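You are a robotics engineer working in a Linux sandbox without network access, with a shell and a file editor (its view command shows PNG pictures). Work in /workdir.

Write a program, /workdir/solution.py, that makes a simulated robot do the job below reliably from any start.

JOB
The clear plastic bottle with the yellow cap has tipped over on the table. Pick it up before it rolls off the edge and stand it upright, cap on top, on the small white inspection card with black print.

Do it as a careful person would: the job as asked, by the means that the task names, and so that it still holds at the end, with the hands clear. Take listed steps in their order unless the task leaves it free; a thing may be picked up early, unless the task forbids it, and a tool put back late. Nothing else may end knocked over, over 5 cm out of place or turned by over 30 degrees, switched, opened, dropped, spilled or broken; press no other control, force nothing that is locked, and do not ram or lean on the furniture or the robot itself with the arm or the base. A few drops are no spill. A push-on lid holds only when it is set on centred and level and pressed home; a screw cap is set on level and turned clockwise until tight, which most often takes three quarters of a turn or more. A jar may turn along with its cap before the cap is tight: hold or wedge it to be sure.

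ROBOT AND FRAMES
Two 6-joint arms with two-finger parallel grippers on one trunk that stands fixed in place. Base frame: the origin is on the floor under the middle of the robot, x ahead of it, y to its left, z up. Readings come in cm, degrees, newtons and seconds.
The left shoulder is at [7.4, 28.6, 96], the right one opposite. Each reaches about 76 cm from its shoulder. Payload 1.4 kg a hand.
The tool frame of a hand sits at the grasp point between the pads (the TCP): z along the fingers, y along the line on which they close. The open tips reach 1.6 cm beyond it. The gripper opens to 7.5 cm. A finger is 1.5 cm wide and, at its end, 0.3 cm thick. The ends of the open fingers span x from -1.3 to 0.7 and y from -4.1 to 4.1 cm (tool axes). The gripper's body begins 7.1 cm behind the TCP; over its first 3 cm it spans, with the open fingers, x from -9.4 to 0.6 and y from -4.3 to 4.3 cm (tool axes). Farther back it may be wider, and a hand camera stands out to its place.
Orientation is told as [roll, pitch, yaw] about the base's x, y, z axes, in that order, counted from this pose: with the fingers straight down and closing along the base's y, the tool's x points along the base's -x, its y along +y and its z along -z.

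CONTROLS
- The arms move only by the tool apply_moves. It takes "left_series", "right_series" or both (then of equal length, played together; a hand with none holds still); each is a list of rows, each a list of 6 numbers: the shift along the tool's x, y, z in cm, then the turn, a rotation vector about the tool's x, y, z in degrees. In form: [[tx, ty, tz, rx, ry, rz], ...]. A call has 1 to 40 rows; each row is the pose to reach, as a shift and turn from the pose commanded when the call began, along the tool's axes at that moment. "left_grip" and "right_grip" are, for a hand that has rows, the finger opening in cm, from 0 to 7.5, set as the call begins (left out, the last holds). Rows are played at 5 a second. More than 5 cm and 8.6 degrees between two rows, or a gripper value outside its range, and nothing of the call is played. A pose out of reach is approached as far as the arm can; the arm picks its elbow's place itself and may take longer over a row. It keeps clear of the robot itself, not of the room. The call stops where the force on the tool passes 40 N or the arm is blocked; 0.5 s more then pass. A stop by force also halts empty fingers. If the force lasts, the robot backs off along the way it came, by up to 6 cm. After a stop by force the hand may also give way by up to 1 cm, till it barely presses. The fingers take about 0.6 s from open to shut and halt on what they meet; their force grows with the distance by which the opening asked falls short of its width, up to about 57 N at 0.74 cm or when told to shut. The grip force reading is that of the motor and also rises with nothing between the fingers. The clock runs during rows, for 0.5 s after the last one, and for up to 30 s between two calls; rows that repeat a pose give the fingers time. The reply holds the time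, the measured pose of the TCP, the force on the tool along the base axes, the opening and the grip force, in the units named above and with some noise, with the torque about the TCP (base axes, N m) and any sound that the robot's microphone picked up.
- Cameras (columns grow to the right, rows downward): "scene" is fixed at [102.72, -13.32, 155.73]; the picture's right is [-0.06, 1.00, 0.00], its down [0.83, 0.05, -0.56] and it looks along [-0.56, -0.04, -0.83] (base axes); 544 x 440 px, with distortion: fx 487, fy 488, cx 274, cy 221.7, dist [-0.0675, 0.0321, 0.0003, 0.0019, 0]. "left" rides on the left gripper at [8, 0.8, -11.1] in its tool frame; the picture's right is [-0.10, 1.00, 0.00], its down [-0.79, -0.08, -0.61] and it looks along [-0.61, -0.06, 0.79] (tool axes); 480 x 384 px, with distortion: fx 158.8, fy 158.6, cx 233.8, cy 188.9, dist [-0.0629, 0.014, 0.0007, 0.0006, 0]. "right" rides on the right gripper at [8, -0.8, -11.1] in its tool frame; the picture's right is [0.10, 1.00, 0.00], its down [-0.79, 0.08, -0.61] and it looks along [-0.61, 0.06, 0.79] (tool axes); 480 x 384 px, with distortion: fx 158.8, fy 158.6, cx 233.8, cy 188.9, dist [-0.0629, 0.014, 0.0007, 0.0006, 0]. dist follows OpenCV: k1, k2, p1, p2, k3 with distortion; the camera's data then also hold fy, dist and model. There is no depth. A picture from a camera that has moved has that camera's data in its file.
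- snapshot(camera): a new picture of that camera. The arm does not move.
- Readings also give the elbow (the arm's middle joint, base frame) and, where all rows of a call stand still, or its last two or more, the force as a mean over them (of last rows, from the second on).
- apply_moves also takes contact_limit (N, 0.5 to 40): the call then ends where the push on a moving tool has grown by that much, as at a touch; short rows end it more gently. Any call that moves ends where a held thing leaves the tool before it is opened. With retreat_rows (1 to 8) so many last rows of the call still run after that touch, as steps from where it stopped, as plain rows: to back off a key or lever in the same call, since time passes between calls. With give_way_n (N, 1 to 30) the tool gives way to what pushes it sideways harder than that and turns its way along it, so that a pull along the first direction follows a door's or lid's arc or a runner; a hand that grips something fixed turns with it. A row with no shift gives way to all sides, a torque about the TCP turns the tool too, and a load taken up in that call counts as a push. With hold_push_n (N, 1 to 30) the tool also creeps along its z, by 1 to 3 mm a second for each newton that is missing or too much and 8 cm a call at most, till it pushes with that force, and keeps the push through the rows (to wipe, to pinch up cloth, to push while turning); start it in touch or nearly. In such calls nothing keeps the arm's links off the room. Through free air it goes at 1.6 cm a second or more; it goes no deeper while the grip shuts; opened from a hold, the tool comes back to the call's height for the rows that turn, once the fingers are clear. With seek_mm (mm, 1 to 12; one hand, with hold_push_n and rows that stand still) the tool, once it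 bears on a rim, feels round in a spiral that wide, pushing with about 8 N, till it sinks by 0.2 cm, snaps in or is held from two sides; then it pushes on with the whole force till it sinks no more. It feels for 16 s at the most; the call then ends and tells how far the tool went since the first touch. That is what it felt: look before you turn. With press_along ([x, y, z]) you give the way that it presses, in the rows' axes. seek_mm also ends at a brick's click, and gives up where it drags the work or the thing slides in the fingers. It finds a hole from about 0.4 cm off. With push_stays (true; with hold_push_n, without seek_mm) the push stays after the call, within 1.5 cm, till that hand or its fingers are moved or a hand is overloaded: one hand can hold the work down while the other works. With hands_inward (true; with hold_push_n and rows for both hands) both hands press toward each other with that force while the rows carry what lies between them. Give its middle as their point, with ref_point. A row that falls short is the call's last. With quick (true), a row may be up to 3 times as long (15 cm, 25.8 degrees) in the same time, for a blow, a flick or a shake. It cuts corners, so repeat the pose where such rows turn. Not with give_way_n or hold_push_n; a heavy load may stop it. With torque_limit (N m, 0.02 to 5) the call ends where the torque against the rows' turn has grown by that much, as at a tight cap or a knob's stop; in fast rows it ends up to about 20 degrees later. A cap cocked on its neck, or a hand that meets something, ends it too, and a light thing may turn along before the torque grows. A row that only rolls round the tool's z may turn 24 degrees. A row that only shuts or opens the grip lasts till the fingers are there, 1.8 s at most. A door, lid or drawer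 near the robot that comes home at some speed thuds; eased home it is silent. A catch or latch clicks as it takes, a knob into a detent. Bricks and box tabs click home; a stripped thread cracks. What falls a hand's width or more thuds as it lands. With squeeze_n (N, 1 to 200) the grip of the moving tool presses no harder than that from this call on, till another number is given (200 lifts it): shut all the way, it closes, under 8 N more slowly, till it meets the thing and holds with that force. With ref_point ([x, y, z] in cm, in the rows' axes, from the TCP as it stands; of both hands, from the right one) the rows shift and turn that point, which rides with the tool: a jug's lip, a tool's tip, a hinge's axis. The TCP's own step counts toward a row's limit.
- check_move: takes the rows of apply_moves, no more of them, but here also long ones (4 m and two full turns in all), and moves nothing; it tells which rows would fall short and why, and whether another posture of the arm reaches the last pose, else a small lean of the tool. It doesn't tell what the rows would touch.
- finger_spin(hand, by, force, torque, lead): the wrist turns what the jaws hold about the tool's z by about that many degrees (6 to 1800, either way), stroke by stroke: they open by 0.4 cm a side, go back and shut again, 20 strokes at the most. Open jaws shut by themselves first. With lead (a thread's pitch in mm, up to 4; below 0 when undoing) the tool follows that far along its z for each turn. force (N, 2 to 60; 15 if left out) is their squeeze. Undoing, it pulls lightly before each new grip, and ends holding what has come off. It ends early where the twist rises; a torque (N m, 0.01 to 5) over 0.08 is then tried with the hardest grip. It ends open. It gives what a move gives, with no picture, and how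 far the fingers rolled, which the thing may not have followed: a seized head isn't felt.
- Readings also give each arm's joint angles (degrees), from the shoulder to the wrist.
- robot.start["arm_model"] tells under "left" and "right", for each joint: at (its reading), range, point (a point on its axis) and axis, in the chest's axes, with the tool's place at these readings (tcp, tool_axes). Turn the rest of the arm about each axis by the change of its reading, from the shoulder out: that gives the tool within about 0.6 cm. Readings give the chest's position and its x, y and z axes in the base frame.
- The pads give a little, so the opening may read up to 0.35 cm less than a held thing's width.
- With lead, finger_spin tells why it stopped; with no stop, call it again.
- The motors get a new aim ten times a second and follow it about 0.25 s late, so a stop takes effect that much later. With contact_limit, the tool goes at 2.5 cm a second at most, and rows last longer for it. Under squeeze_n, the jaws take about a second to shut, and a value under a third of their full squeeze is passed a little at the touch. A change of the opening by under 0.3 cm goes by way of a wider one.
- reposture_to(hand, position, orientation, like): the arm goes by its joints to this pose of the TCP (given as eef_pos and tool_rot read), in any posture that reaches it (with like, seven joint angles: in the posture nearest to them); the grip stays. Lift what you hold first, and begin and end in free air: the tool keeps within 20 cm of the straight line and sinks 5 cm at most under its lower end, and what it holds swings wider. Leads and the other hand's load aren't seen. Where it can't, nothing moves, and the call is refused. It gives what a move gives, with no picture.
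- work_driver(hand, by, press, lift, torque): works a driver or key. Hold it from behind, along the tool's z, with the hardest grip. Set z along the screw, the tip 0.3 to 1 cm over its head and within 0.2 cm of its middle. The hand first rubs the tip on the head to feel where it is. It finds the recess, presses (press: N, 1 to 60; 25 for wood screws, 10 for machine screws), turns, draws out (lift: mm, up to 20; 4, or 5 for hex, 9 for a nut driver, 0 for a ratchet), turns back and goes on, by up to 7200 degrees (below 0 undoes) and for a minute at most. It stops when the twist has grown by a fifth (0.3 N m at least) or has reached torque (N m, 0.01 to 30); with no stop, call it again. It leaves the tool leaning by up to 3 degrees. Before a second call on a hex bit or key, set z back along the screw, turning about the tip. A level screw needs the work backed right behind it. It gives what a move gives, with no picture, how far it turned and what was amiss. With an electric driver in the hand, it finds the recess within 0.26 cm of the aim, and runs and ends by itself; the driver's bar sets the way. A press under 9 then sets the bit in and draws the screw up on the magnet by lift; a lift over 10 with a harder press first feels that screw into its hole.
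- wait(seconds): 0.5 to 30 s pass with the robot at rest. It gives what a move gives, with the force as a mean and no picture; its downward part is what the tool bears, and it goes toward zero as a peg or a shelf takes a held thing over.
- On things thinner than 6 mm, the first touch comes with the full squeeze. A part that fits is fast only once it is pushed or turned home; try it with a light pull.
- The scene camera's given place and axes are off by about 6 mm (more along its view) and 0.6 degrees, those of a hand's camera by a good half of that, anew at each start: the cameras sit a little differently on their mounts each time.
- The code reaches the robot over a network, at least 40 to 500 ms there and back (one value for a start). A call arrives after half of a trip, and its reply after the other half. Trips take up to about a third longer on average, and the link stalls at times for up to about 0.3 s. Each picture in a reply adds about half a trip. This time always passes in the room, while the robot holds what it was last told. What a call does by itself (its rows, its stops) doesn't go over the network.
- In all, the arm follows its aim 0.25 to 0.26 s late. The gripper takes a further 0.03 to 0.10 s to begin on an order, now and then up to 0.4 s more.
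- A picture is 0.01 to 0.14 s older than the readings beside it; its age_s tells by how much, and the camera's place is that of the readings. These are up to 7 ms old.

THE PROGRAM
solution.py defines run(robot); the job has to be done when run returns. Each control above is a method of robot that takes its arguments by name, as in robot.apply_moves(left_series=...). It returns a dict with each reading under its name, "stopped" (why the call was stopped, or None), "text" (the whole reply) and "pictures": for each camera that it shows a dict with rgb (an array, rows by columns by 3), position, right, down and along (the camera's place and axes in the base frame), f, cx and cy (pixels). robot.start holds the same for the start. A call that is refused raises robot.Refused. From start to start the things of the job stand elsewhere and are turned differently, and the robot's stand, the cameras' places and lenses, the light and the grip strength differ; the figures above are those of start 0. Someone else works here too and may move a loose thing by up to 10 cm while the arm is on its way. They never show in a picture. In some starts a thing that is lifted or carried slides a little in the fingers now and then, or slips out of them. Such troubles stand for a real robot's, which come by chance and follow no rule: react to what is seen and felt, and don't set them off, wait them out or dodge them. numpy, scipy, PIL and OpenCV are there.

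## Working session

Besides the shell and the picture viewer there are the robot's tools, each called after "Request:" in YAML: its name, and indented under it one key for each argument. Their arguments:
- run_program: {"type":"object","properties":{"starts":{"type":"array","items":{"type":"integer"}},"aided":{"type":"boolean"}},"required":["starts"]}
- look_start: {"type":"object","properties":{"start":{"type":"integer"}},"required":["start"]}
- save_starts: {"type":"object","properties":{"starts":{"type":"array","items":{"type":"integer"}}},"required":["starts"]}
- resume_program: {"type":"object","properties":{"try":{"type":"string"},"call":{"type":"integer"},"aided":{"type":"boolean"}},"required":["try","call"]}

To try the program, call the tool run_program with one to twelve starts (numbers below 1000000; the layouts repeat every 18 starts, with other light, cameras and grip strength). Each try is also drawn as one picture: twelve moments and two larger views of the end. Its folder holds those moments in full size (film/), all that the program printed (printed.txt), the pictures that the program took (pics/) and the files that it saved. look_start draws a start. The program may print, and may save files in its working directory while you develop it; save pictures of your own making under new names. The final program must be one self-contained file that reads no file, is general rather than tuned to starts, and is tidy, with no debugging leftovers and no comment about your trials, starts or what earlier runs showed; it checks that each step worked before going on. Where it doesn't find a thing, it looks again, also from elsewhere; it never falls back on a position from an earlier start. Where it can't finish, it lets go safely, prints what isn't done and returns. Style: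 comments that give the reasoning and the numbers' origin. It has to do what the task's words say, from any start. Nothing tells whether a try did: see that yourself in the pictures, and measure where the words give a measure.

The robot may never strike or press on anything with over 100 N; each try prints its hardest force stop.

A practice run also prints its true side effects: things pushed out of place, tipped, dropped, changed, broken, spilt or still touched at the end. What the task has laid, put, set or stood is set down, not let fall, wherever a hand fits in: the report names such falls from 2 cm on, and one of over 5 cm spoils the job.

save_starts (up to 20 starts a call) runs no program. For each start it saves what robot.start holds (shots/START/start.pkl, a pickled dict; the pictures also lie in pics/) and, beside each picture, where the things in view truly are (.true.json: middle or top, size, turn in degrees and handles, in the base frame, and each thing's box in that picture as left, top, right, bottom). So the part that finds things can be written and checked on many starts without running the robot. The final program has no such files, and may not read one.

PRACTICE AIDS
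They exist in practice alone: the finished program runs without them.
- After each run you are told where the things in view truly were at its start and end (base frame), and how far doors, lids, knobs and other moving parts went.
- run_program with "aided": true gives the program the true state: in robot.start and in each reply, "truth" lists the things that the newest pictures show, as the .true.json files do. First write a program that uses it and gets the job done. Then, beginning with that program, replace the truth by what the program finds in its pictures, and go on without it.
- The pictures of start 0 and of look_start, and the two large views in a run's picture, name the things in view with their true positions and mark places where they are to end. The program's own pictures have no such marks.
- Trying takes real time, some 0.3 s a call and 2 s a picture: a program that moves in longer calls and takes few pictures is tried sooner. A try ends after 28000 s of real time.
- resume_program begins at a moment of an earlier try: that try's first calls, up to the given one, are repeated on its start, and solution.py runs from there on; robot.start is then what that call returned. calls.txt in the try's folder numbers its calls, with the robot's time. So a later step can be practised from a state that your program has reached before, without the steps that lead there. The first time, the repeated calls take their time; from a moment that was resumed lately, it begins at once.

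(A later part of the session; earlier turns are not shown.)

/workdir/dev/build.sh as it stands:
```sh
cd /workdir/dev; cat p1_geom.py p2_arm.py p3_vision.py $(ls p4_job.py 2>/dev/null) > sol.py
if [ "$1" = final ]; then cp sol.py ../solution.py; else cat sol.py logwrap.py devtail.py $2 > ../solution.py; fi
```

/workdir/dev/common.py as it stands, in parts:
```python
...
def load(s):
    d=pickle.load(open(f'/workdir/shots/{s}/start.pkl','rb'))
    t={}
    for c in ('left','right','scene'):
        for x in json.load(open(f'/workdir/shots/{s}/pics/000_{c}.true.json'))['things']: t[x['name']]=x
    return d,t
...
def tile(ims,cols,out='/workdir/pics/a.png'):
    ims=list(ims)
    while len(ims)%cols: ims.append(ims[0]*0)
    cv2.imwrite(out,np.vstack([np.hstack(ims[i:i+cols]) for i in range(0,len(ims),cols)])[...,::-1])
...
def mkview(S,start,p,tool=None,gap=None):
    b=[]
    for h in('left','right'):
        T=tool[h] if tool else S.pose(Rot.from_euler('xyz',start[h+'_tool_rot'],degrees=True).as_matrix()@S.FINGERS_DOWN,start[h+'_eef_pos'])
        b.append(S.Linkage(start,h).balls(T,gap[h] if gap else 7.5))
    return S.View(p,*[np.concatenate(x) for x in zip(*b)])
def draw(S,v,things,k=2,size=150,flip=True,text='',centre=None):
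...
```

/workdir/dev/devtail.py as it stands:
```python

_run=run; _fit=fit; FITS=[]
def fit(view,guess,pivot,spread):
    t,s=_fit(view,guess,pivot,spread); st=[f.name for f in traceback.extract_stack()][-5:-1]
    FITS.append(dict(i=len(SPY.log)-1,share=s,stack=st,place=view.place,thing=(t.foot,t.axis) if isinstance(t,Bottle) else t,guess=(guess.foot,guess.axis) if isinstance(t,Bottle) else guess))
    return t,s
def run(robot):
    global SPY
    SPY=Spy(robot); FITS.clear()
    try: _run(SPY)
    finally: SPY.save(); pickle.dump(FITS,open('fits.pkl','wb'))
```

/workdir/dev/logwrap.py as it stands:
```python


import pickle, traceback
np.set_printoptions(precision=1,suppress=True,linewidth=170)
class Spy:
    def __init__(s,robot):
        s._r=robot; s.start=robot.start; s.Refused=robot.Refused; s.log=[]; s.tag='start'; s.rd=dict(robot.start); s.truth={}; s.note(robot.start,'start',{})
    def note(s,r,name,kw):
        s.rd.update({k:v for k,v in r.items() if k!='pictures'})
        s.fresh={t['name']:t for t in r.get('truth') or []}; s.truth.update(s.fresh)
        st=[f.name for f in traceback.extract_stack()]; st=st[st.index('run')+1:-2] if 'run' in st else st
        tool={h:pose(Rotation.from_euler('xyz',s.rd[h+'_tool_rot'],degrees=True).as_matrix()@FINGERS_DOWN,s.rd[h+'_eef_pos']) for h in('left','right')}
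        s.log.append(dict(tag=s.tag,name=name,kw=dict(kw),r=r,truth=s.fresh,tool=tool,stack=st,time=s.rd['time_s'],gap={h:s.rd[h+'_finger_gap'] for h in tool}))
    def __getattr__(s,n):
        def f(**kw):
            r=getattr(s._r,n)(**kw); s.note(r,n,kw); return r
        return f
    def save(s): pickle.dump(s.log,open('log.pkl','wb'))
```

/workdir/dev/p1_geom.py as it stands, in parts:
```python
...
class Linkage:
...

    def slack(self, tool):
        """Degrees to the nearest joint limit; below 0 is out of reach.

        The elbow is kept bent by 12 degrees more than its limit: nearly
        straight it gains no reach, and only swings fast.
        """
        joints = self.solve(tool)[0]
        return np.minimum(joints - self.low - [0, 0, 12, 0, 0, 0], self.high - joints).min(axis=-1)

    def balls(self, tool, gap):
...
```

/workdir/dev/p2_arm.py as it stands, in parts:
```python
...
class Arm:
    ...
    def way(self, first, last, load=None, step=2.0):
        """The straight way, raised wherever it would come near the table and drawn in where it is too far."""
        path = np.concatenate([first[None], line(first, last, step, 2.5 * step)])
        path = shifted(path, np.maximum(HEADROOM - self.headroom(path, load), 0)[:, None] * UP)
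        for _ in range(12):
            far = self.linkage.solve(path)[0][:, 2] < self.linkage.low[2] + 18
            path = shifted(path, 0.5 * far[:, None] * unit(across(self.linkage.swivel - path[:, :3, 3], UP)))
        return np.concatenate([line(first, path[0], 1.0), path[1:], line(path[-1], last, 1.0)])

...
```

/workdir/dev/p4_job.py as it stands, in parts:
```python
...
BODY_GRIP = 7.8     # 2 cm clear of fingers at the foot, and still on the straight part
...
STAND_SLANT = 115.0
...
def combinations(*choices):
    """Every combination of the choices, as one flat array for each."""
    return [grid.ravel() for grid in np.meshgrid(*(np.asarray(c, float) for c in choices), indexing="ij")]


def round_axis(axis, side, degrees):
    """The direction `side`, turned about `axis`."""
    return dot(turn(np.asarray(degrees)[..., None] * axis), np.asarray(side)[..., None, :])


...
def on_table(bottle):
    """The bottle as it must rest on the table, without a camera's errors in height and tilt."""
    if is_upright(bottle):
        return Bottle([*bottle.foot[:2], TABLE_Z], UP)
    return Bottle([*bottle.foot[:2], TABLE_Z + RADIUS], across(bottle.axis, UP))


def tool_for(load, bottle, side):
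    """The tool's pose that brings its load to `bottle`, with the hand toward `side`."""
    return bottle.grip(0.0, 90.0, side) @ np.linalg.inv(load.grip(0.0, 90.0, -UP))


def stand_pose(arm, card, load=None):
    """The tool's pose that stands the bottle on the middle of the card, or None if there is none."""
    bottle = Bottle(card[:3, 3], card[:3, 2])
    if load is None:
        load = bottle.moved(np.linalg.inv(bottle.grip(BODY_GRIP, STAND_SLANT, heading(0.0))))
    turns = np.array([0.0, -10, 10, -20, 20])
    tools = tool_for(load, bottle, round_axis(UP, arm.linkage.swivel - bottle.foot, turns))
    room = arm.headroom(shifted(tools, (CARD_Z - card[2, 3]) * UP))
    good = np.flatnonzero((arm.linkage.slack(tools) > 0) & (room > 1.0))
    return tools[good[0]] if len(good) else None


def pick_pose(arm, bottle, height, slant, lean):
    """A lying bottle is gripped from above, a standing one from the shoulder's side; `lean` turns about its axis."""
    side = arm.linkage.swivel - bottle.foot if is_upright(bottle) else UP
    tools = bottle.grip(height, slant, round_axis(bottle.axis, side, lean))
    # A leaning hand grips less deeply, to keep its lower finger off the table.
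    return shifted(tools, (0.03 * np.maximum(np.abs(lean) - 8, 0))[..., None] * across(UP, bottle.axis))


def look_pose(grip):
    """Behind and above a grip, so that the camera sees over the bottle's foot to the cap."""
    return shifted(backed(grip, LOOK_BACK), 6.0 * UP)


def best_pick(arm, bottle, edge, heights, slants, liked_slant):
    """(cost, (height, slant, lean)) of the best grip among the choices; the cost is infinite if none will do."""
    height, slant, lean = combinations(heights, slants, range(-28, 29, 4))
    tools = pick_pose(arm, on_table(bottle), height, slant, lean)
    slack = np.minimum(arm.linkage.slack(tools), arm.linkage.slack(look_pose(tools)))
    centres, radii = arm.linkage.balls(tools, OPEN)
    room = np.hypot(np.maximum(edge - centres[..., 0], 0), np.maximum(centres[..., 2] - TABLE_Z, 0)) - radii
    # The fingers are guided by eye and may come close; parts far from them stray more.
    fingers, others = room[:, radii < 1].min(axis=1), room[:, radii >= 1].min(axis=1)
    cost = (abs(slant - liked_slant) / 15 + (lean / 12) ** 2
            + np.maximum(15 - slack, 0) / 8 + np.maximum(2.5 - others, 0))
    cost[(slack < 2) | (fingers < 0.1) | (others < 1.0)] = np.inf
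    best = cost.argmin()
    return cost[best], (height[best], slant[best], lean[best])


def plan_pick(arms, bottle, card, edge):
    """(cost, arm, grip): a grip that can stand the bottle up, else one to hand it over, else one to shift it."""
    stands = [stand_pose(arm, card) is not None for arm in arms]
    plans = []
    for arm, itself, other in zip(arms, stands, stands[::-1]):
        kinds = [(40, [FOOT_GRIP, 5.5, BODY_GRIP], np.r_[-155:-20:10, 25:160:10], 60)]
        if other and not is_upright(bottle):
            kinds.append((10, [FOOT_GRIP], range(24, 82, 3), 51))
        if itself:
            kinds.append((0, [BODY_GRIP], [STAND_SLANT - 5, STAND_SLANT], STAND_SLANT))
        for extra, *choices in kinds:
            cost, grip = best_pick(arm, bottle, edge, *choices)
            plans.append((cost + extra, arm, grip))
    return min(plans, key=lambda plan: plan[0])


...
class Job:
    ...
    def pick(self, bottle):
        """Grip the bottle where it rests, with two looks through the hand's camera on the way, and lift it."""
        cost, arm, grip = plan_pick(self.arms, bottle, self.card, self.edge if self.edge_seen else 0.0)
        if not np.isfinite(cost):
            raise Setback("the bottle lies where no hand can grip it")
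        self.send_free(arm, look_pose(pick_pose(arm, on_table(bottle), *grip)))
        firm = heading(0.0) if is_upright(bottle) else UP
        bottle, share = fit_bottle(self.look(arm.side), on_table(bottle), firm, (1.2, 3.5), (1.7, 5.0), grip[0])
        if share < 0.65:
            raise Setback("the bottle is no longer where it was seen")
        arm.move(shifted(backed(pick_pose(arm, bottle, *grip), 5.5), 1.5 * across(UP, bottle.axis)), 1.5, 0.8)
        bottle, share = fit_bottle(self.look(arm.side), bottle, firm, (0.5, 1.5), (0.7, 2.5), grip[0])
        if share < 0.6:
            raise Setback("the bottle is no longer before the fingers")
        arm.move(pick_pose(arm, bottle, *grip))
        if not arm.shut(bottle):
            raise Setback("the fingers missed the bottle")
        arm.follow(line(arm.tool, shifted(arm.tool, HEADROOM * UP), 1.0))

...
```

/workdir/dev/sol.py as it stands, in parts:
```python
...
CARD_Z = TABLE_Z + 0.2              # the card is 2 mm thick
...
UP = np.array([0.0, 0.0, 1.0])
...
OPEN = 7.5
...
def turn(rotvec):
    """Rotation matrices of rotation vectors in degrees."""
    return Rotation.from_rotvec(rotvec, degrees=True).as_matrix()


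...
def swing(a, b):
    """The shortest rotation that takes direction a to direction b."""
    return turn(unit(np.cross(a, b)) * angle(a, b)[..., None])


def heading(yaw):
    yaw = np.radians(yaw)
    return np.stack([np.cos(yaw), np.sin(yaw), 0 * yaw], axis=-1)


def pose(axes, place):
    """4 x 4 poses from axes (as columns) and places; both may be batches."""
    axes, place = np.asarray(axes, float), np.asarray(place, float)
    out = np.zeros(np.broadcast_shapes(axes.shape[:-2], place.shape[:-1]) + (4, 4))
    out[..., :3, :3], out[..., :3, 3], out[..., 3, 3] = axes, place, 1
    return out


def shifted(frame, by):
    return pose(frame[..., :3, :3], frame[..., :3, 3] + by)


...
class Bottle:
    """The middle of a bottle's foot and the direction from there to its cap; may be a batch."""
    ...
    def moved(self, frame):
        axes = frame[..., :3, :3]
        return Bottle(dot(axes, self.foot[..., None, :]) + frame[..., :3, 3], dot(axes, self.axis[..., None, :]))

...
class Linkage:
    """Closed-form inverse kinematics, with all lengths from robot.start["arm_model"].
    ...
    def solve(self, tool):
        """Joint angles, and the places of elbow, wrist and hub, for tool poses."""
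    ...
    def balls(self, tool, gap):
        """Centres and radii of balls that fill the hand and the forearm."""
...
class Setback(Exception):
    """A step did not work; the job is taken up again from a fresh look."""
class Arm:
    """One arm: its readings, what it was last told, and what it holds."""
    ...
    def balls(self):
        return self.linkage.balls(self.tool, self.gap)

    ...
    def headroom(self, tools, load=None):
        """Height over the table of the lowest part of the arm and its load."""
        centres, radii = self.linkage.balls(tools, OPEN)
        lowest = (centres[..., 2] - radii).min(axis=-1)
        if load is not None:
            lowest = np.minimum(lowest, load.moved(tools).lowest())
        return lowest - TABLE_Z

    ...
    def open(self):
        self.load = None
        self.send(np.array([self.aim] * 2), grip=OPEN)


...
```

View /workdir/runs/007_start0/film.png

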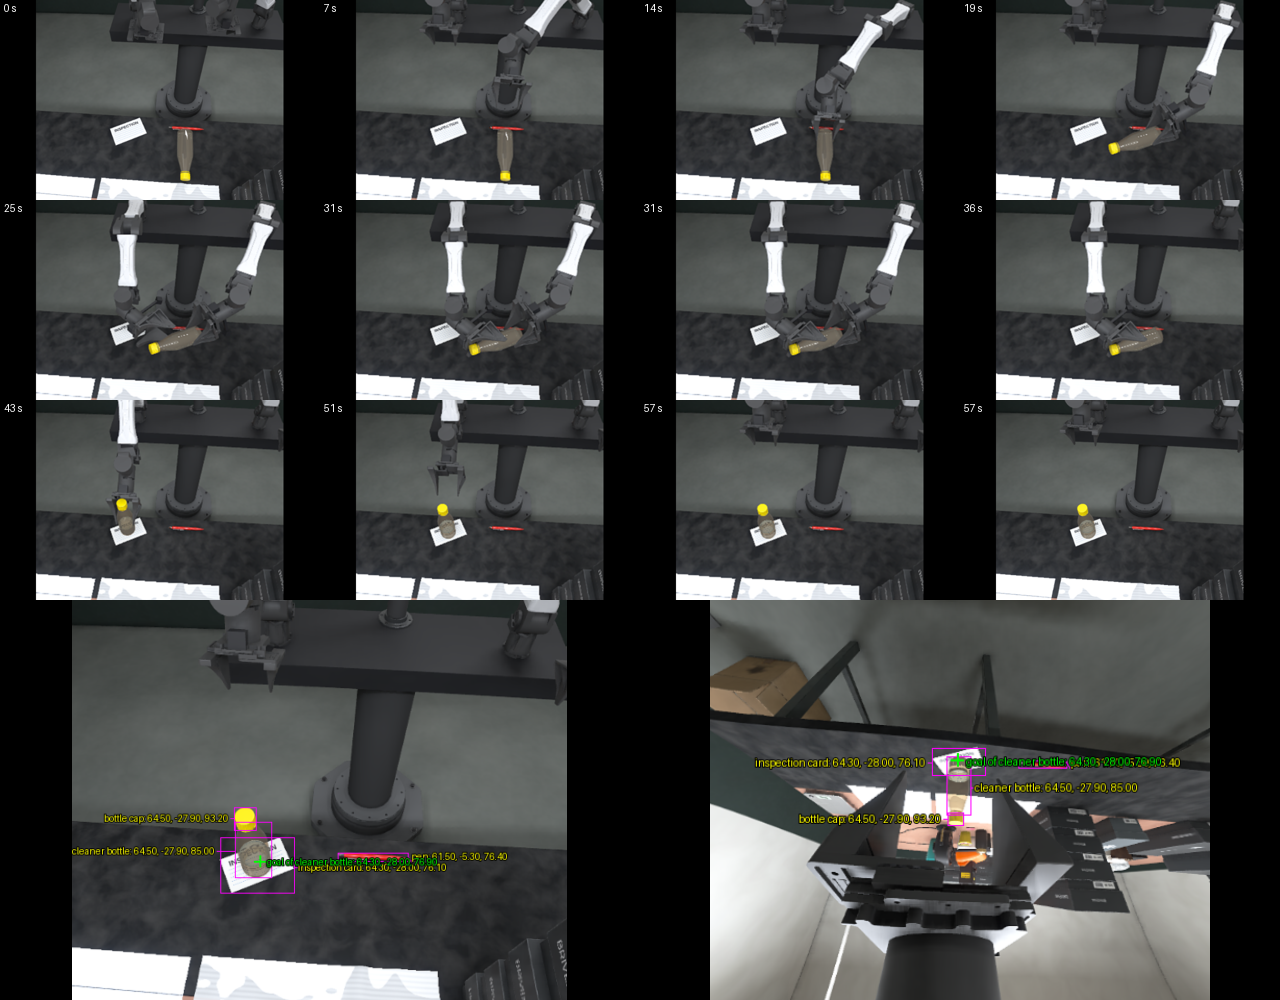

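```bash
cd /workdir/dev && cat > jt.py <<'E'
import sys,pickle,numpy as np
import sol as S
np.set_printoptions(precision=2,suppress=True,linewidth=190)
L=pickle.load(open(f'/workdir/runs/{sys.argv[1]}/log.pkl','rb'))
a,b=int(sys.argv[2]),int(sys.argv[3])
lk={h:S.Linkage(L[0]['r'],h) for h in('left','right')}; aim=dict(L[0]['tool'])
for i,e in enumerate(L):
    if e['name']!='apply_moves': continue
    h='left' if 'left_series' in e['kw'] else 'right'; r=np.array(e['kw'][h+'_series'][-1])
    aim[h]=aim[h]@S.pose(S.turn(r[3:]),r[:3])
    ja=lk[h].solve(aim[h])[0]; jm=lk[h].solve(e['tool'][h])[0]
    if a<=i<=b: print(i,'/'.join(e['stack'][-4:-2]),h[0],'aim',aim[h][:3,3],'is',e['tool'][h][:3,3],'j',jm.round(1),'aim-j',ja-jm,'F',e['r'][h+'_contact_force'])
    if e['r']['stopped']: aim[h]=e['tool'][h]
E
python jt.py 007_start7 0 30; python - <<'E'
import pickle
L=pickle.load(open('/workdir/runs/007_start7/log.pkl','rb'))
for i in (5,6,7): print(L[i]['r']['text'][:900]); print()
E
```

```text
1 send_free/travel l aim [59.67  4.18 91.67] is [59.33  3.92 92.19] j [ 30.2  47.9  58.3  32.7 110.4  21.8] aim-j [-0.32  0.49  0.45 -1.16  0.15 -0.39] F [-7.0, 3.4, -1.6]
3 pick/move l aim [63.04  3.55 83.39] is [62.97  3.36 84.04] j [ 28.6  67.5  38.   37.1 109.4  23.9] aim-j [-0.21  1.64 -2.13  1.32 -0.04  0.33] F [4.2, -2.7, 0.2]
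5 pick/move l aim [65.83  4.57 77.99] is [65.9   4.33 79.04] j [ 26.4  82.8  19.2  39.3 108.4  22.5] aim-j [-0.14  3.66 -5.42  2.52  0.07 -0.12] F [-2.2, 0.9, 1.7]
6 pick/move l aim [65.53  4.77 77.84] is [65.59  4.49 77.77] j [ 26.4  82.9  21.4  38.  108.6  22.7] aim-j [-0.07  3.55 -7.64  4.79  0.5  -0.  ] F [5.4, -3.0, -0.8]
7 pick/move l aim [66.    4.53 79.81] is [66.28  4.14 80.9 ] j [ 26.5  83.7  13.8  42.4 108.8  22.5] aim-j [-0.12  0.93  0.    0.39  0.28 -0.12] F [-3.6, 1.7, 3.4]
8 work/clear_away l aim [61.56  3.83 86.84] is [61.51  4.   85.98] j [ 28.8  57.4  54.2  29.  110.1  24.4] aim-j [ 0.24 -1.15  0.79 -0.72  0.55  0.37] F [9.2, -4.8, -0.8]
9 park/travel l aim [ 39.95  30.03 101.84] is [ 40.05  30.13 101.08] j [-0.1  0.9 97.8 55.5 90.2 -0. ] aim-j [-0.06 -0.34 -1.29  1.3  -0.51 -0.24] F [0.5, 0.2, -1.6]
10 park/travel r aim [ 39.98 -30.03 101.39] is [ 40.02 -30.01 101.27] j [ 0.   1.2 97.  56.4 90.1  0. ] aim-j [-0.22 -0.59  0.47 -0.45 -0.44 -0.29] F [3.9, 1.1, 1.5]
12 send_free/travel l aim [59.24  3.83 91.47] is [59.41  3.74 91.88] j [ 30.4  48.9  57.1  33.4 111.   23. ] aim-j [ 0.11  0.13  0.48 -0.04  0.36 -0.08] F [-9.2, 5.3, -1.3]
14 pick/move l aim [62.94  3.28 83.46] is [62.86  3.11 84.17] j [ 28.9  68.2  36.2  38.6 109.7  24.2] aim-j [-0.26  1.51 -1.73  0.94 -0.3   0.21] F [-7.5, 3.0, 0.8]
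16 pick/move l aim [65.77  4.63 77.96] is [65.89  4.39 79.16] j [ 26.4  82.5  19.5  39.3 108.4  22.5] aim-j [-0.17  3.95 -5.79  2.78 -0.13 -0.07] F [1.6, -1.2, -0.6]
17 pick/move l aim [65.5   4.88 77.81] is [65.45  4.61 78.01] j [ 26.4  81.8  22.9  37.8 108.7  22.6] aim-j [-0.19  4.57 -9.13  5.2   0.25  0.31] F [4.3, -3.2, -0.4]
18 pick/move l aim [65.95  4.65 79.64] is [65.97  4.48 80.2 ] j [ 26.3  82.4  17.4  41.3 108.7  22.8] aim-j [-0.11  2.33 -3.68  1.78  0.09  0.12] F [-3.4, 1.1, 0.3]
19 work/clear_away l aim [61.36  4.11 86.23] is [61.15  4.23 85.49] j [ 28.8  57.4  54.7  29.5 110.   24.9] aim-j [ 0.12 -0.6  -0.04 -0.34  0.49  0.17] F [10.9, -5.9, -1.0]
20 park/travel l aim [ 39.95  30.03 101.84] is [ 39.91  30.02 101.36] j [-0.   0.8 97.1 56.4 90.  -0. ] aim-j [-0.14 -0.28 -0.67  0.41 -0.3  -0.23] F [-1.6, 0.2, -2.5]
21 park/travel r aim [ 40.05 -30.03 100.45] is [ 40.03 -30.06 100.65] j [-0.1  2.1 97.2 56.3 90.  -0.2] aim-j [-0.11  0.3   0.08 -0.07 -0.35 -0.11] F [-3.4, 0.2, -0.3]
23 send_free/travel l aim [59.26  3.76 91.47] is [59.49  3.74 92.09] j [ 30.4  49.2  56.   34.2 111.2  22.7] aim-j [ 0.14 -0.05  1.3  -0.75  0.2   0.22] F [-8.7, 5.5, -1.9]
25 pick/move l aim [62.98  3.25 83.35] is [63.07  3.11 84.  ] j [ 28.8  68.9  35.4  38.5 109.6  24. ] aim-j [-0.15  0.66 -0.17  0.2  -0.25  0.23] F [-12.3, 7.2, -0.1]
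27 pick/move l aim [65.79  4.64 77.93] is [65.92  4.37 78.58] j [ 26.4  84.3  17.   40.1 108.5  22.4] aim-j [-0.22  2.14 -3.3   1.93 -0.27 -0.13] F [-3.1, 1.6, 2.5]
28 pick/move l aim [65.49  4.81 77.76] is [65.53  4.61 77.82] j [ 26.3  83.9  19.1  39.7 108.4  22.4] aim-j [-0.17  2.56 -5.31  3.23 -0.08  0.18] F [3.6, -2.1, -2.3]
29 pick/move l aim [65.99  4.61 79.75] is [65.97  4.39 80.05] j [ 26.4  82.5  17.5  41.  108.6  22.7] aim-j [-0.17  2.12 -3.79  2.    0.06  0.03] F [-1.8, 1.3, 1.2]
30 work/clear_away l aim [61.36  4.04 86.08] is [61.43  4.08 85.12] j [ 28.8  58.5  53.5  29.5 110.   24.7] aim-j [ 0.15 -1.61  1.34 -0.65  0.38  0.21] F [12.2, -6.9, -1.0]
time_s: 9.5
left_eef_pos: [65.9, 4.33, 79.04]
left_tool_rot: [-0.9, -42.2, 2.9]
left_contact_force: [-2.2, 0.9, 1.7]
left_wrist_torque: [0.03, 0.01, 0.08]
left_finger_gap: 7.47
left_grasp_force: 0.1
left_joint angles: [26.4, 83.2, 0.0, 18.5, 39.7, 108.4, 22.5]
left_elbow: [31.25, 17.36, 99.33]
right_eef_pos: [30.27, -13.77, 100.46]
right_tool_rot: [0.4, 0.1, 0.1]
right_contact_force: [-0.3, 0.1, 0.7]
right_wrist_torque: [-0.03, 0.0, 0.0]
right_finger_gap: 7.46
right_grasp_force: 0.1
right_joint angles: [29.3, 12.8, 0.0, 84.8, 82.4, 89.6, 29.2]
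right_elbow: [12.82, -26.37, 121.63]
left joints allow a turn about the tool's z of: [0.0, -10.0]
chest position: [0.01, 0.01, 95.99]
chest axes: [[1.0, 0.0, 0.0], [0.0, 1.0, 0.0], [0.0, 0.0, 1.0]]

time_s: 10.8
left_eef_pos: [65.59, 4.49, 77.77]
left_tool_rot: [-0.3, -41.4, 2.8]
left_contact_force: [5.4, -3.0, -0.8]
left_wrist_torque: [-0.06, 0.09, -0.06]
left_finger_gap: 7.47
left_grasp_force: 0.0
left_joint angles: [26.4, 83.2, 0.0, 20.8, 38.3, 108.6, 22.8]
left_elbow: [31.25, 17.36, 99.33]
right_eef_pos: [30.27, -13.77, 100.46]
right_tool_rot: [0.4, 0.1, 0.1]
right_contact_force: [-0.9, 0.6, -0.3]
right_wrist_torque: [0.04, 0.02, -0.02]
right_finger_gap: 7.46
right_grasp_force: 0.0
right_joint angles: [29.3, 12.8, 0.0, 84.8, 82.4, 89.6, 29.2]
right_elbow: [12.82, -26.37, 121.63]
left joints allow a turn about the tool's z of: [0.0, -90.0]
chest position: [0.01, 0.01, 95.99]
chest axes: [[1.0, 0.0, 0.0001], [0.0, 1.0, 0.0], [-0.0001, 0.0, 1.0]]

time_s: 12.1
left_eef_pos: [66.28, 4.14, 80.9]
left_tool_rot: [-1.5, -43.6, 3.5]
left_contact_force: [-3.6, 1.7, 3.4]
left_wrist_torque: [-0.08, -0.04, 0.01]
left_finger_gap: 7.47
left_grasp_force: 0.2
left_joint angles: [26.5, 82.7, 0.0, 15.8, 41.3, 108.8, 22.5]
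left_elbow: [31.29, 17.52, 99.33]
right_eef_pos: [30.27, -13.77, 100.46]
right_tool_rot: [0.4, 0.1, 0.1]
right_contact_force: [-0.8, -0.6, 0.4]
right_wrist_torque: [0.0, 0.04, 0.02]
right_finger_gap: 7.46
right_grasp_force: 0.1
right_joint angles: [29.3, 12.8, 0.0, 84.8, 82.4, 89.6, 29.2]
right_elbow: [12.82, -26.37, 121.63]
left joints allow a turn about the tool's z of: [0.0, -90.0]
chest position: [0.01, 0.01, 95.99]
chest axes: [[1.0, 0.0, 0.0], [0.0, 1.0, 0.0], [0.0, 0.0, 1.0]]
```

```bash
cd /workdir/dev && cat > ft.py <<'E'
import sys,pickle,numpy as np
import sol as S
from common import *
np.set_printoptions(precision=2,suppress=True,linewidth=190)
def fits(run):
    L=pickle.load(open(f'/workdir/runs/{run}/log.pkl','rb')); F=pickle.load(open(f'/workdir/runs/{run}/fits.pkl','rb'))
    for f in F:
        e=L[f['i']]; e['L']=L; e['i']=f['i']; f['e']=e
        f['t']=S.Bottle(*f['thing']) if isinstance(f['thing'],tuple) else f['thing']
        f['g']=S.Bottle(*f['guess']) if isinstance(f['thing'],tuple) else f['guess']
        f['cam']=e['kw'].get('camera','scene'); f['p']=e['r']['pictures'][f['cam']]
    return L,F
if __name__=='__main__':
    L,F=fits(sys.argv[1]); a,b=(int(sys.argv[2]),int(sys.argv[3])) if len(sys.argv)>2 else (0,999); ims=[]
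    for f in F:
        if not a<=f['i']<=b: continue
        t,g,p,e=f['t'],f['g'],f['p'],f['e']; ax=np.array([p['right'],p['down'],p['along']])
        if 'find' in ''.join(f['stack']) and f['share']<.55: continue
        d=(t.foot,t.axis,'from',g.foot) if isinstance(t,S.Bottle) else (t[:3,3],t[:3,2],'from',g[:3,3])
        print(f['i'],f['cam'],'/'.join(f['stack'][-2:]),round(f['share'],2),*d,'mount',ax@(f['place']-p['position']))
        v=mkview(S,L[0]['r'],p,e['tool'],e['gap']); v.place=f['place']
        ims.append(draw(S,v,[t],k=2,size=160,flip=f['cam']!='scene',text=f"{f['i']} {f['cam']} {f['share']:.2f}"))
    tile(ims,4)
E
python ft.py 007_start7 0 4; python -c "
import pickle,sol as S
L=pickle.load(open('/workdir/runs/007_start7/log.pkl','rb')); k=S.Linkage(L[0]['r'],'left'); print(k.low,k.high,k.zero,k.upper,k.fore,k.link,k.hub)"; python ft.py 007_start16
```

```text
0 scene find_bottle/fit_bottle 0.93 [63.35  3.96 79.37] [ 1.  0. -0.] from [63.   5.  78.9] mount [0. 0. 0.]
0 scene find_bottle/fit_bottle 0.94 [63.32  4.03 79.32] [ 1.   -0.01  0.01] from [59.14  6.04 78.9 ] mount [0. 0. 0.]
0 scene survey/find_card 1.0 [ 72.55 -16.23  76.73] [ 0.01 -0.01  1.  ] from [ 72.  -16.   76.2] mount [0. 0. 0.]
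0 scene survey/find_card 1.0 [ 72.57 -16.3   76.82] [ 0.01 -0.01  1.  ] from [ 72.  -17.   76.2] mount [0. 0. 0.]
0 scene survey/find_card 1.0 [ 72.53 -16.2   76.69] [ 0.01 -0.01  1.  ] from [ 71.  -16.   76.2] mount [0. 0. 0.]
2 left pick/fit_bottle 1.0 [63.63  3.44 78.56] [ 1.    0.04 -0.06] from [63.32  4.03 78.9 ] mount [ 0.3  0.2 -0.8]
4 left pick/fit_bottle 1.0 [63.72  3.84 78.7 ] [ 1.    0.05 -0.06] from [63.63  3.44 78.56] mount [ 0.3  0.2 -0.8]
[-148.  -88.    2.  -88.    2. -118.] [173. 118. 175.  88. 178. 118.] [-2.00489653e-02 -6.50717315e-03  1.37511469e+01 -1.37543654e+01
  8.99979610e+01 -4.02078425e-03] 26.40110798205902 25.226877045222786 7.392471845097027 [[-4.39880017e+00 -1.15907483e-03 -1.66379660e+01]]
0 scene find_bottle/fit_bottle 0.77 [59.18 24.96 79.  ] [ 1. -0. -0.] from [59.  25.  78.9] mount [0. 0. 0.]
0 scene find_bottle/fit_bottle 0.55 [70.6  24.34 79.55] [-1.    0.02 -0.01] from [74.86 21.96 78.9 ] mount [0. 0. 0.]
0 scene survey/find_card 1.0 [59.54  7.09 76.7 ] [ 0.   -0.01  1.  ] from [60.   7.  76.2] mount [0. 0. 0.]
0 scene survey/find_card 1.0 [59.39  7.19 76.53] [ 0.01 -0.01  1.  ] from [59.   8.  76.2] mount [0. 0. 0.]
2 left pick/fit_bottle 1.0 [58.1  24.03 78.19] [ 1.    0.04 -0.06] from [59.18 24.96 78.9 ] mount [-0.2  0.1 -0.8]
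4 left pick/fit_bottle 0.92 [58.35 24.12 78.4 ] [ 1.    0.04 -0.06] from [58.1  24.03 78.19] mount [-0.2  0.1 -0.8]
10 right see_load/fit_bottle 0.8 [62.81  0.92 83.53] [ 0.57 -0.78  0.25] from [63.21  2.11 82.82] mount [-0.1  0.1  0.4]
12 right hand_over/fit_bottle 0.83 [62.92  0.95 83.67] [ 0.58 -0.77  0.25] from [62.81  0.92 83.53] mount [-0.1  0.1  0.6]
19 right see_load/fit_bottle 0.89 [58.09  6.37 79.5 ] [0.05 0.02 1.  ] from [58.14  6.41 79.21] mount [-0.1  0.1  0.6]
19 right stand/aim_at_card 1.0 [58.73  6.83 76.24] [ 0.03 -0.02  1.  ] from [59.54  7.09 76.7 ] mount [-0.1  0.1  0.6]
21 right see_load/fit_bottle 0.94 [58.56  6.71 77.45] [ 0.04 -0.01  1.  ] from [58.52  6.71 77.45] mount [-0.1  0.1  0.6]
21 right stand/aim_at_card 1.0 [58.89  6.65 76.11] [ 0.03 -0.02  1.  ] from [58.73  6.83 76.24] mount [-0.1  0.1  0.6]
25 right let_go/fit_bottle 0.9 [59.28  6.99 75.9 ] [ 0.06 -0.    1.  ] from [59.25  6.87 76.05] mount [-0.1  0.1  0.6]
27 right stand/fit_bottle 1.0 [58.87  7.2  75.76] [ 0.04 -0.    1.  ] from [59.28  6.99 75.9 ] mount [-0.1  0.1  0.6]
27 right step/stand 1.0 [58.37  6.76 75.9 ] [ 0.03 -0.02  1.  ] from [58.89  6.65 76.11] mount [-0.1  0.1  0.6]
```

View /workdir/pics/a.png

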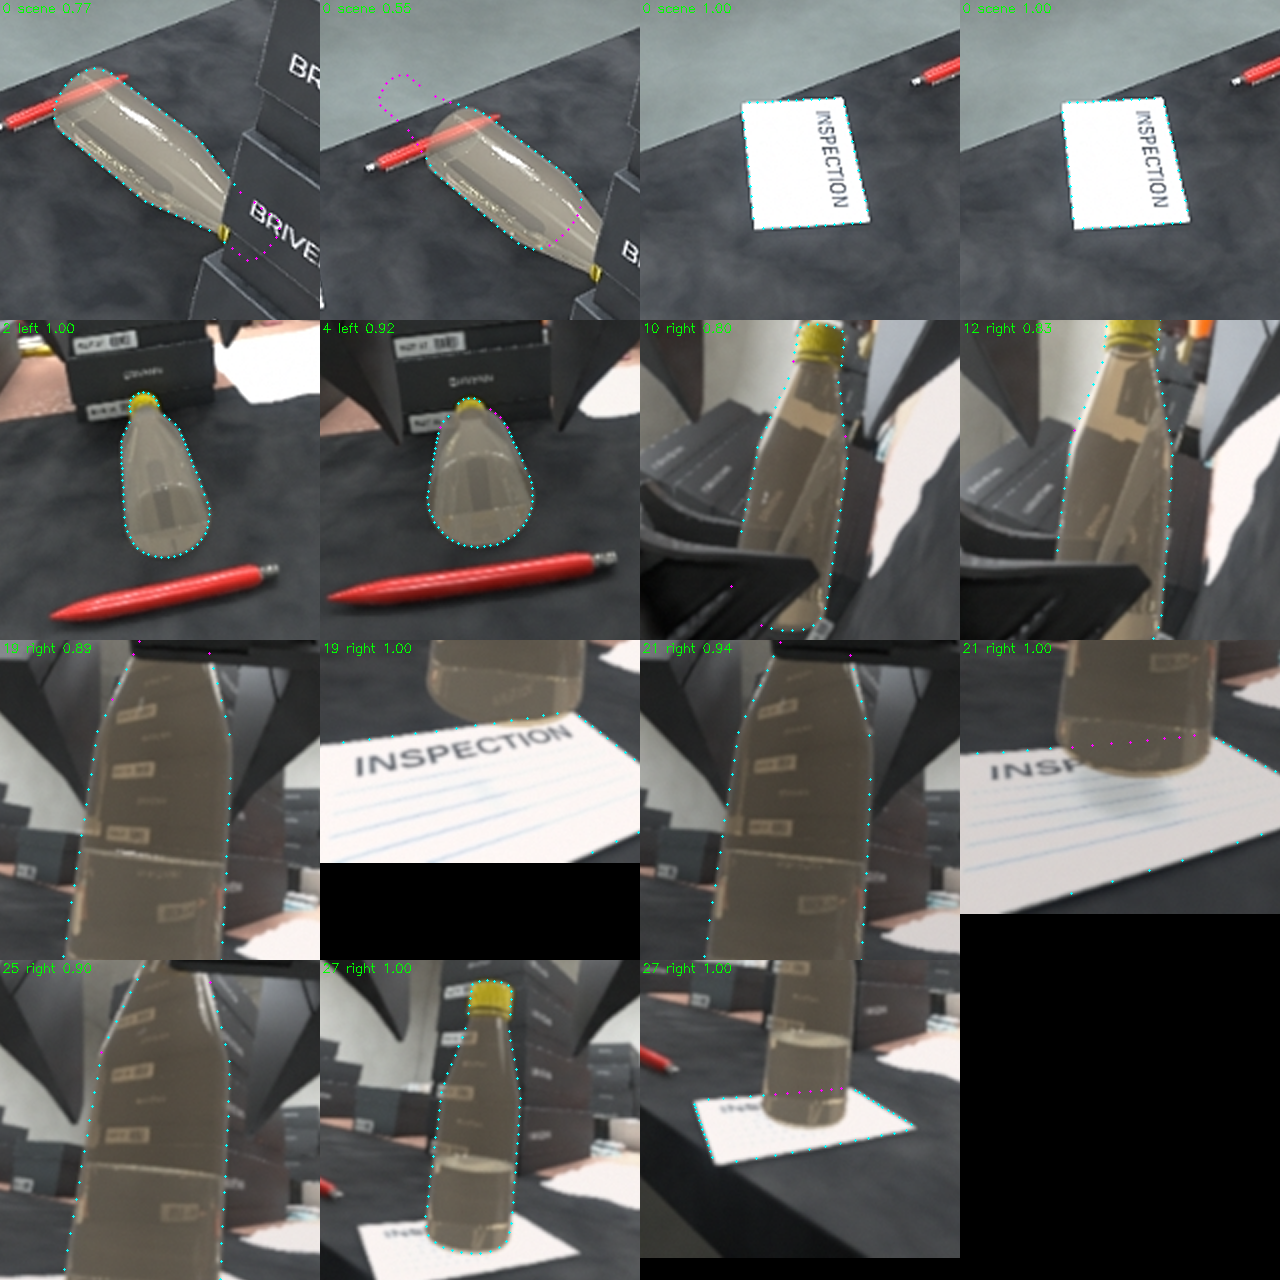

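```bash
cd /workdir/dev && python - <<'E'
import re
def sub(f,a,b):
    s=open(f).read(); assert s.count(a)==1,(f,a,s.count(a)); open(f,'w').write(s.replace(a,b))
open('ed.py','w').write('''def sub(f,a,b):
    s=open(f).read(); assert s.count(a)==1,(f,a,s.count(a)); open(f,'w').write(s.replace(a,b))
''')
sub('p1_geom.py','''    def slack(self, tool):
        """Degrees to the nearest joint limit; below 0 is out of reach.

        The elbow is kept bent by 12 degrees more than its limit: nearly
        straight it gains no reach, and only swings fast.
        """
        joints = self.solve(tool)[0]
        return np.minimum(joints - self.low - [0, 0, 12, 0, 0, 0], self.high - joints).min(axis=-1)
''','''    def spare(self, tool):
        """The reach (cm) that is left. Its last 3 mm do not count: there the elbow swings 12 degrees for them."""
        bend = np.radians(self.solve(tool)[0][..., 2] - self.zero[2])
        a, b = self.upper, self.fore
        return a + b - np.sqrt(a * a + b * b + 2 * a * b * np.cos(bend)) - 0.3

    def slack(self, tool):
        """Degrees to the nearest joint limit, with 1 cm of spare reach counted as 8; below 0 is out of reach."""
        joints = self.solve(tool)[0]
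        return np.minimum(np.minimum(joints - self.low, self.high - joints).min(axis=-1), 8 * self.spare(tool))
''')
sub('p2_arm.py','far = self.linkage.solve(path)[0][:, 2] < self.linkage.low[2] + 18','far = self.linkage.spare(path) < 0')
E
sh build.sh; cat ev3.py; time python ev3.py
```

```text
from common import *; import sol as S,time
class Rb: pass
for s in range(18):
    d,t=load(s); rb=Rb(); rb.start=d; t0=time.time(); J=S.Job(rb); b=J.survey(); t1=time.time()
    c,arm,g=S.plan_pick(J.arms,b,J.card,J.edge); G=S.pick_pose(arm,S.on_table(b),*g); arm.load=S.on_table(b).moved(np.linalg.inv(G))
    o=J.other(arm); p=S.plan_handover(arm,o,J.edge); t2=time.time()
    if p is None: print(s,c,arm.side,g,None); continue
    B=arm.load.moved(p[0]); T=B.grip(7.8,115.,p[1]); o.load=B.moved(np.linalg.inv(T)); P=S.stand_pose(o,J.card,o.load)
    w1=arm.way(G,p[0],arm.load); w2=o.way(o.tool,S.backed(T,10)); w3=o.way(T,P,o.load)
    print(s,round(J.edge,1),len(J.clutter),arm.side[0],np.r_[c,g,arm.linkage.slack(G)],'foot',B.foot,np.degrees([np.arctan2(B.axis[1],B.axis[0]),np.arcsin(B.axis[2]),np.arccos(p[1][2])]),
      'slack',np.r_[arm.linkage.slack(p[0]),o.linkage.slack(T),arm.linkage.slack(w1).min(),o.linkage.slack(w2).min(),o.linkage.slack(w3).min()].round(),'room',np.r_[S.room_between(arm.linkage.balls(p[0],7.5),o.linkage.balls(T,7.5)),min(S.room_between(arm.linkage.balls(p[0],7.5),o.linkage.balls(x,7.5)) for x in w2)],np.r_[t1-t0,t2-t1])
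0 57.1 117 l [13.7  3.  24.  -8.   4.4] foot [66.1  6.  86. ] [-65.   10.   83.4] slack [29. 22.  5. 14. 22.] room [4. 8.] [1.1 0. ]
1 57.3 118 l [10.   3.  51.   0.  20.4] foot [64.3  2.  83. ] [-65.   20.   89.5] slack [28. 40. 18. 11. 28.] room [3.2 4.7] [1.1 0.1]
2 58.3 112 l [12.1  3.  24.  -4.  13.5] foot [65.3  2.  86. ] [-65.   10.   83.4] slack [28. 35. 14.  9. 27.] room [4. 8.] [1.1 0.1]
3 52.7 114 l [10.   3.  51.   0.  58.3] foot [63.7  6.  83. ] [-65.   20.   89.5] slack [43. 38. 43. 13. 38.] room [3.2 5.6] [1.1 0.1]
4 58.4 118 l [11.7  3.  27.  -4.  16.9] foot [65.4  6.  86. ] [-65.   10.   83.4] slack [31. 28. 17. 13. 23.] room [4. 8.] [1.  0.1]
5 50.3 120 l [10.7  3.  42.  -4.  17.3] foot [61.3  6.  83. ] [-55.   10.   71.7] slack [30. 23. 15. 14. 23.] room [3.6 7.1] [1.  0.1]
6 51.4 116 l [11.1  3.  36.  -4.  19.4] foot [62.4  2.  83. ] [-55.   10.   71.7] slack [28. 21. 18.  9. 21.] room [3.8 7.5] [1.1 0.1]
7 56.2 117 l [10.7  3.  42.  -4.  15.4] foot [61.2  6.  83. ] [-55.   10.   71.7] slack [31. 24. 14.  6. 24.] room [3.6 7. ] [1.2 0.1]
8 57.2 111 l [10.7  3.  42.  -4.  15.3] foot [66.2  2.  84.5] [-65.   20.   89.5] slack [29. 28. 13.  9. 28.] room [3.6 7.1] [1.6 0.1]
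9 60.4 114 l [10.4  3.  45.   0.  18.3] foot [65.4  2.  83. ] [-65.   20.   89.5] slack [31. 32. 16. 11. 32.] room [3.4 5.4] [1.2 0.1]
10 57.6 100 l [10.1  3.  51.  -4.  15.6] foot [64.6  6.  83. ] [-65.   20.   89.5] slack [37. 32. 13. 12. 32.] room [3.2 5.6] [1.3 0.1]
11 55.7 123 l [10.   3.  51.   0.  39.4] foot [64.7  2.  83. ] [-65.   20.   89.5] slack [25. 37. 25.  4.  6.] room [3.2 4.1] [1.3 0.1]
12 55.9 117 l [11.1  3.  36.  -4.  15.8] foot [60.9  2.  83. ] [-55.   10.   71.7] slack [39. 32. 15. 13. 28.] room [3.8 7.2] [1.6 0.1]
13 57.7 122 l [11.3  3.  33.  -4.  18. ] foot [64.7  6.  84.5] [-65.   10.   83.4] slack [26. 32. 17. 13. 27.] room [3.9 7.7] [1.8 0.1]
14 55.6 139 l [10.   3.  51.   0.  25.3] foot [64.6  6.  83. ] [-65.   20.   89.5] slack [36. 31. 22. 11. 31.] room [3.2 5.3] [1.2 0.1]
15 56.7 124 l [11.   3.  36.   0.  15.9] foot [61.7  2.  83. ] [-55.   10.   71.7] slack [34. 27. 15. 13. 27.] room [3.8 7.2] [1.4 0.1]
16 52.4 117 l [10.   3.  51.   0.  66.6] foot [63.4  2.  83. ] [-55.   20.   78.8] slack [25. 22. 25. 12. 22.] room [3.2 4.5] [1.3 0.1]
17 56.3 119 l [10.   3.  51.   0.  15.7] foot [65.3  6.  83. ] [-65.   20.   89.5] slack [32. 26. 13.  6. 26.] room [3.2 5.6] [1.5 0.1]
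real	0m25.213s
user	0m28.814s
sys	0m1.248s
```

```bash
cd /workdir/dev && python - <<'E'
from ed import sub
sub('p4_job.py','''    """The tool's pose that stands the bottle on the middle of the card, or None if there is none."""
    bottle = Bottle(card[:3, 3], card[:3, 2])
    if load is None:
        load = bottle.moved(np.linalg.inv(bottle.grip(BODY_GRIP, STAND_SLANT, heading(0.0))))
    turns = np.array([0.0, -10, 10, -20, 20])
    tools = tool_for(load, bottle, round_axis(UP, arm.linkage.swivel - bottle.foot, turns))
    room = arm.headroom(shifted(tools, (CARD_Z - card[2, 3]) * UP))
    good = np.flatnonzero((arm.linkage.slack(tools) > 0) & (room > 1.0))
    return tools[good[0]] if len(good) else None
''','''    """The tool's pose that stands the bottle on the card, as near its middle as the reach allows, or None."""
    if load is None:
        bottle = Bottle(np.zeros(3), UP)
        load = bottle.moved(np.linalg.inv(bottle.grip(BODY_GRIP, STAND_SLANT, heading(0.0))))
    x, y, spin = combinations(range(-3, 4), [-0.8, 0, 0.8], range(-20, 21, 10))
    bottles = Bottle(np.c_[x, y, 0 * x], UP).moved(card)
    tools = tool_for(load, bottles, round_axis(UP, arm.linkage.swivel - card[:3, 3], spin))
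    slack, room = arm.linkage.slack(tools), arm.headroom(levelling(card) @ tools)
    cost = np.hypot(x / 2, 2 * y) + abs(spin) / 10 + np.maximum(6 - slack, 0) / 2
    cost[(slack < 0) | (room < 1.0)] = np.inf
    return tools[cost.argmin()] if np.isfinite(cost.min()) else None
''')
sub('p4_job.py','''def tool_for(load''','''def levelling(card):
    """The move that takes a camera's errors in height and tilt out of the card's pose."""
    axes = swing(card[:3, 2], UP)
    return pose(axes, [*card[:2, 3], CARD_Z] - axes @ card[:3, 3])


def tool_for(load''')
sub('p4_job.py','''    tools = pick_pose(arm, on_table(bottle), height, slant, lean)
    slack = np.minimum(arm.linkage.slack(tools), arm.linkage.slack(look_pose(tools)))
    centres, radii = arm.linkage.balls(tools, OPEN)
''','''    tools = pick_pose(arm, bottle, height, slant, lean)
    slack = np.minimum(arm.linkage.slack(tools), arm.linkage.slack(look_pose(tools)))
    centres, radii = arm.linkage.balls(pick_pose(arm, on_table(bottle), height, slant, lean), OPEN)
''')
sub('p4_job.py','cost[(slack < 2) | (fingers','cost[(slack < 0) | (fingers')
sub('p4_job.py','''"""(cost, arm, grip): a grip that can stand the bottle up, else one to hand it over, else one to shift it."""''','''"""(cost, arm, grip, choices): to stand the bottle up, else to hand it over, else only to shift it."""''')
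sub('p4_job.py','''            cost, grip = best_pick(arm, bottle, edge, *choices)
            plans.append((cost + extra, arm, grip))''','''            cost, grip = best_pick(arm, on_table(bottle), edge, *choices)
            plans.append((cost + extra, arm, grip, choices))''')
sub('p4_job.py','''        cost, arm, grip = plan_pick(self.arms, bottle, self.card, self.edge if self.edge_seen else 0.0)
''','''        edge = self.edge if self.edge_seen else 0.0
        cost, arm, grip, choices = plan_pick(self.arms, bottle, self.card, edge)
''')
sub('p4_job.py','''            raise Setback("the bottle is no longer where it was seen")
''','''            raise Setback("the bottle is no longer where it was seen")
        cost, better = best_pick(arm, bottle, edge, *choices)
        if np.isfinite(cost):
            grip = better
''')
E
sh build.sh; cat > ev4.py <<'E'
from common import *; import sol as S,time
class Rb: pass
for s in range(18):
    d,t=load(s); rb=Rb(); rb.start=d; arms=[S.Arm(rb,h,dict(d)) for h in('left','right')]
    c=t['inspection card']; card=S.pose(S.turn(S.UP*c['yaw']),np.array(c['centre'])+[0,0,.1])
    o=[]
    for a in arms:
        P=S.stand_pose(a,card); o.append(None if P is None else np.r_[P[:2,3]-card[:2,3],a.linkage.slack(P),a.linkage.spare(P),a.headroom(P)])
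    print(s,t['cleaner bottle']['centre'][:2],c['centre'][:2],*o)
E
python ev4.py
```

```text
0 [72.8, -6.0] [63.9, -28.1] None [ 0.   0.  55.6 15.3  3.2]
1 [72.8, 19.4] [67.4, 1.0] [ 0.   0.  42.3  5.3  3.2] [ 0.   0.  35.2  4.4  3.2]
2 [72.8, -1.4] [73.9, -17.5] None [ 0.   0.  33.2  4.2  3.2]
3 [67.8, 18.5] [58.3, -15.7] [ 0.   0.  29.8  3.7  3.2] [ 0.   0.  50.2 18.9  3.2]
4 [72.8, 0.9] [71.7, -10.3] None [ 0.   0.  36.9  4.6  3.2]
5 [67.7, -6.3] [65.3, -25.1] None [ 0.   0.  58.1 13.7  3.2]
6 [67.7, -6.4] [61.1, -20.5] [-3.   0.3  6.6  0.8  3.2] [ 0.   0.  52.7 17.2  3.2]
7 [72.8, 3.9] [73.0, -16.4] None [ 0.   0.  38.6  4.8  3.2]
8 [72.8, 6.7] [64.0, -24.5] None [ 0.   0.  56.1 14.9  3.2]
9 [77.8, 21.9] [73.7, -14.0] None [ 0.   0.  28.9  3.6  3.2]
10 [72.7, 13.1] [63.2, -19.4] [-2.7  1.5  5.5  0.7  3.2] [ 0.   0.  55.9 15.   3.2]
11 [72.8, 26.7] [74.5, -5.3] None [-1.   0.2  9.9  1.2  3.2]
12 [72.7, -0.9] [72.9, -14.1] None [ 0.   0.  35.3  4.4  3.2]
13 [72.8, 0.9] [74.8, -23.4] None [ 0.   0.  32.6  4.1  3.2]
14 [72.7, 11.9] [70.1, -11.4] None [ 0.   0.  51.4  6.4  3.2]
15 [72.8, 3.3] [69.6, -14.5] None [ 0.   0.  61.9  7.7  3.2]
16 [67.8, 24.5] [58.8, 6.9] [ 0.   0.  55.2 15.6  3.2] [ 0.   0.  64.5  8.8  3.2]
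17 [72.8, 14.8] [71.2, -6.1] [-1.8  0.8  5.4  0.7  3.2] [ 0.   0.  30.1  3.8  3.2]
```

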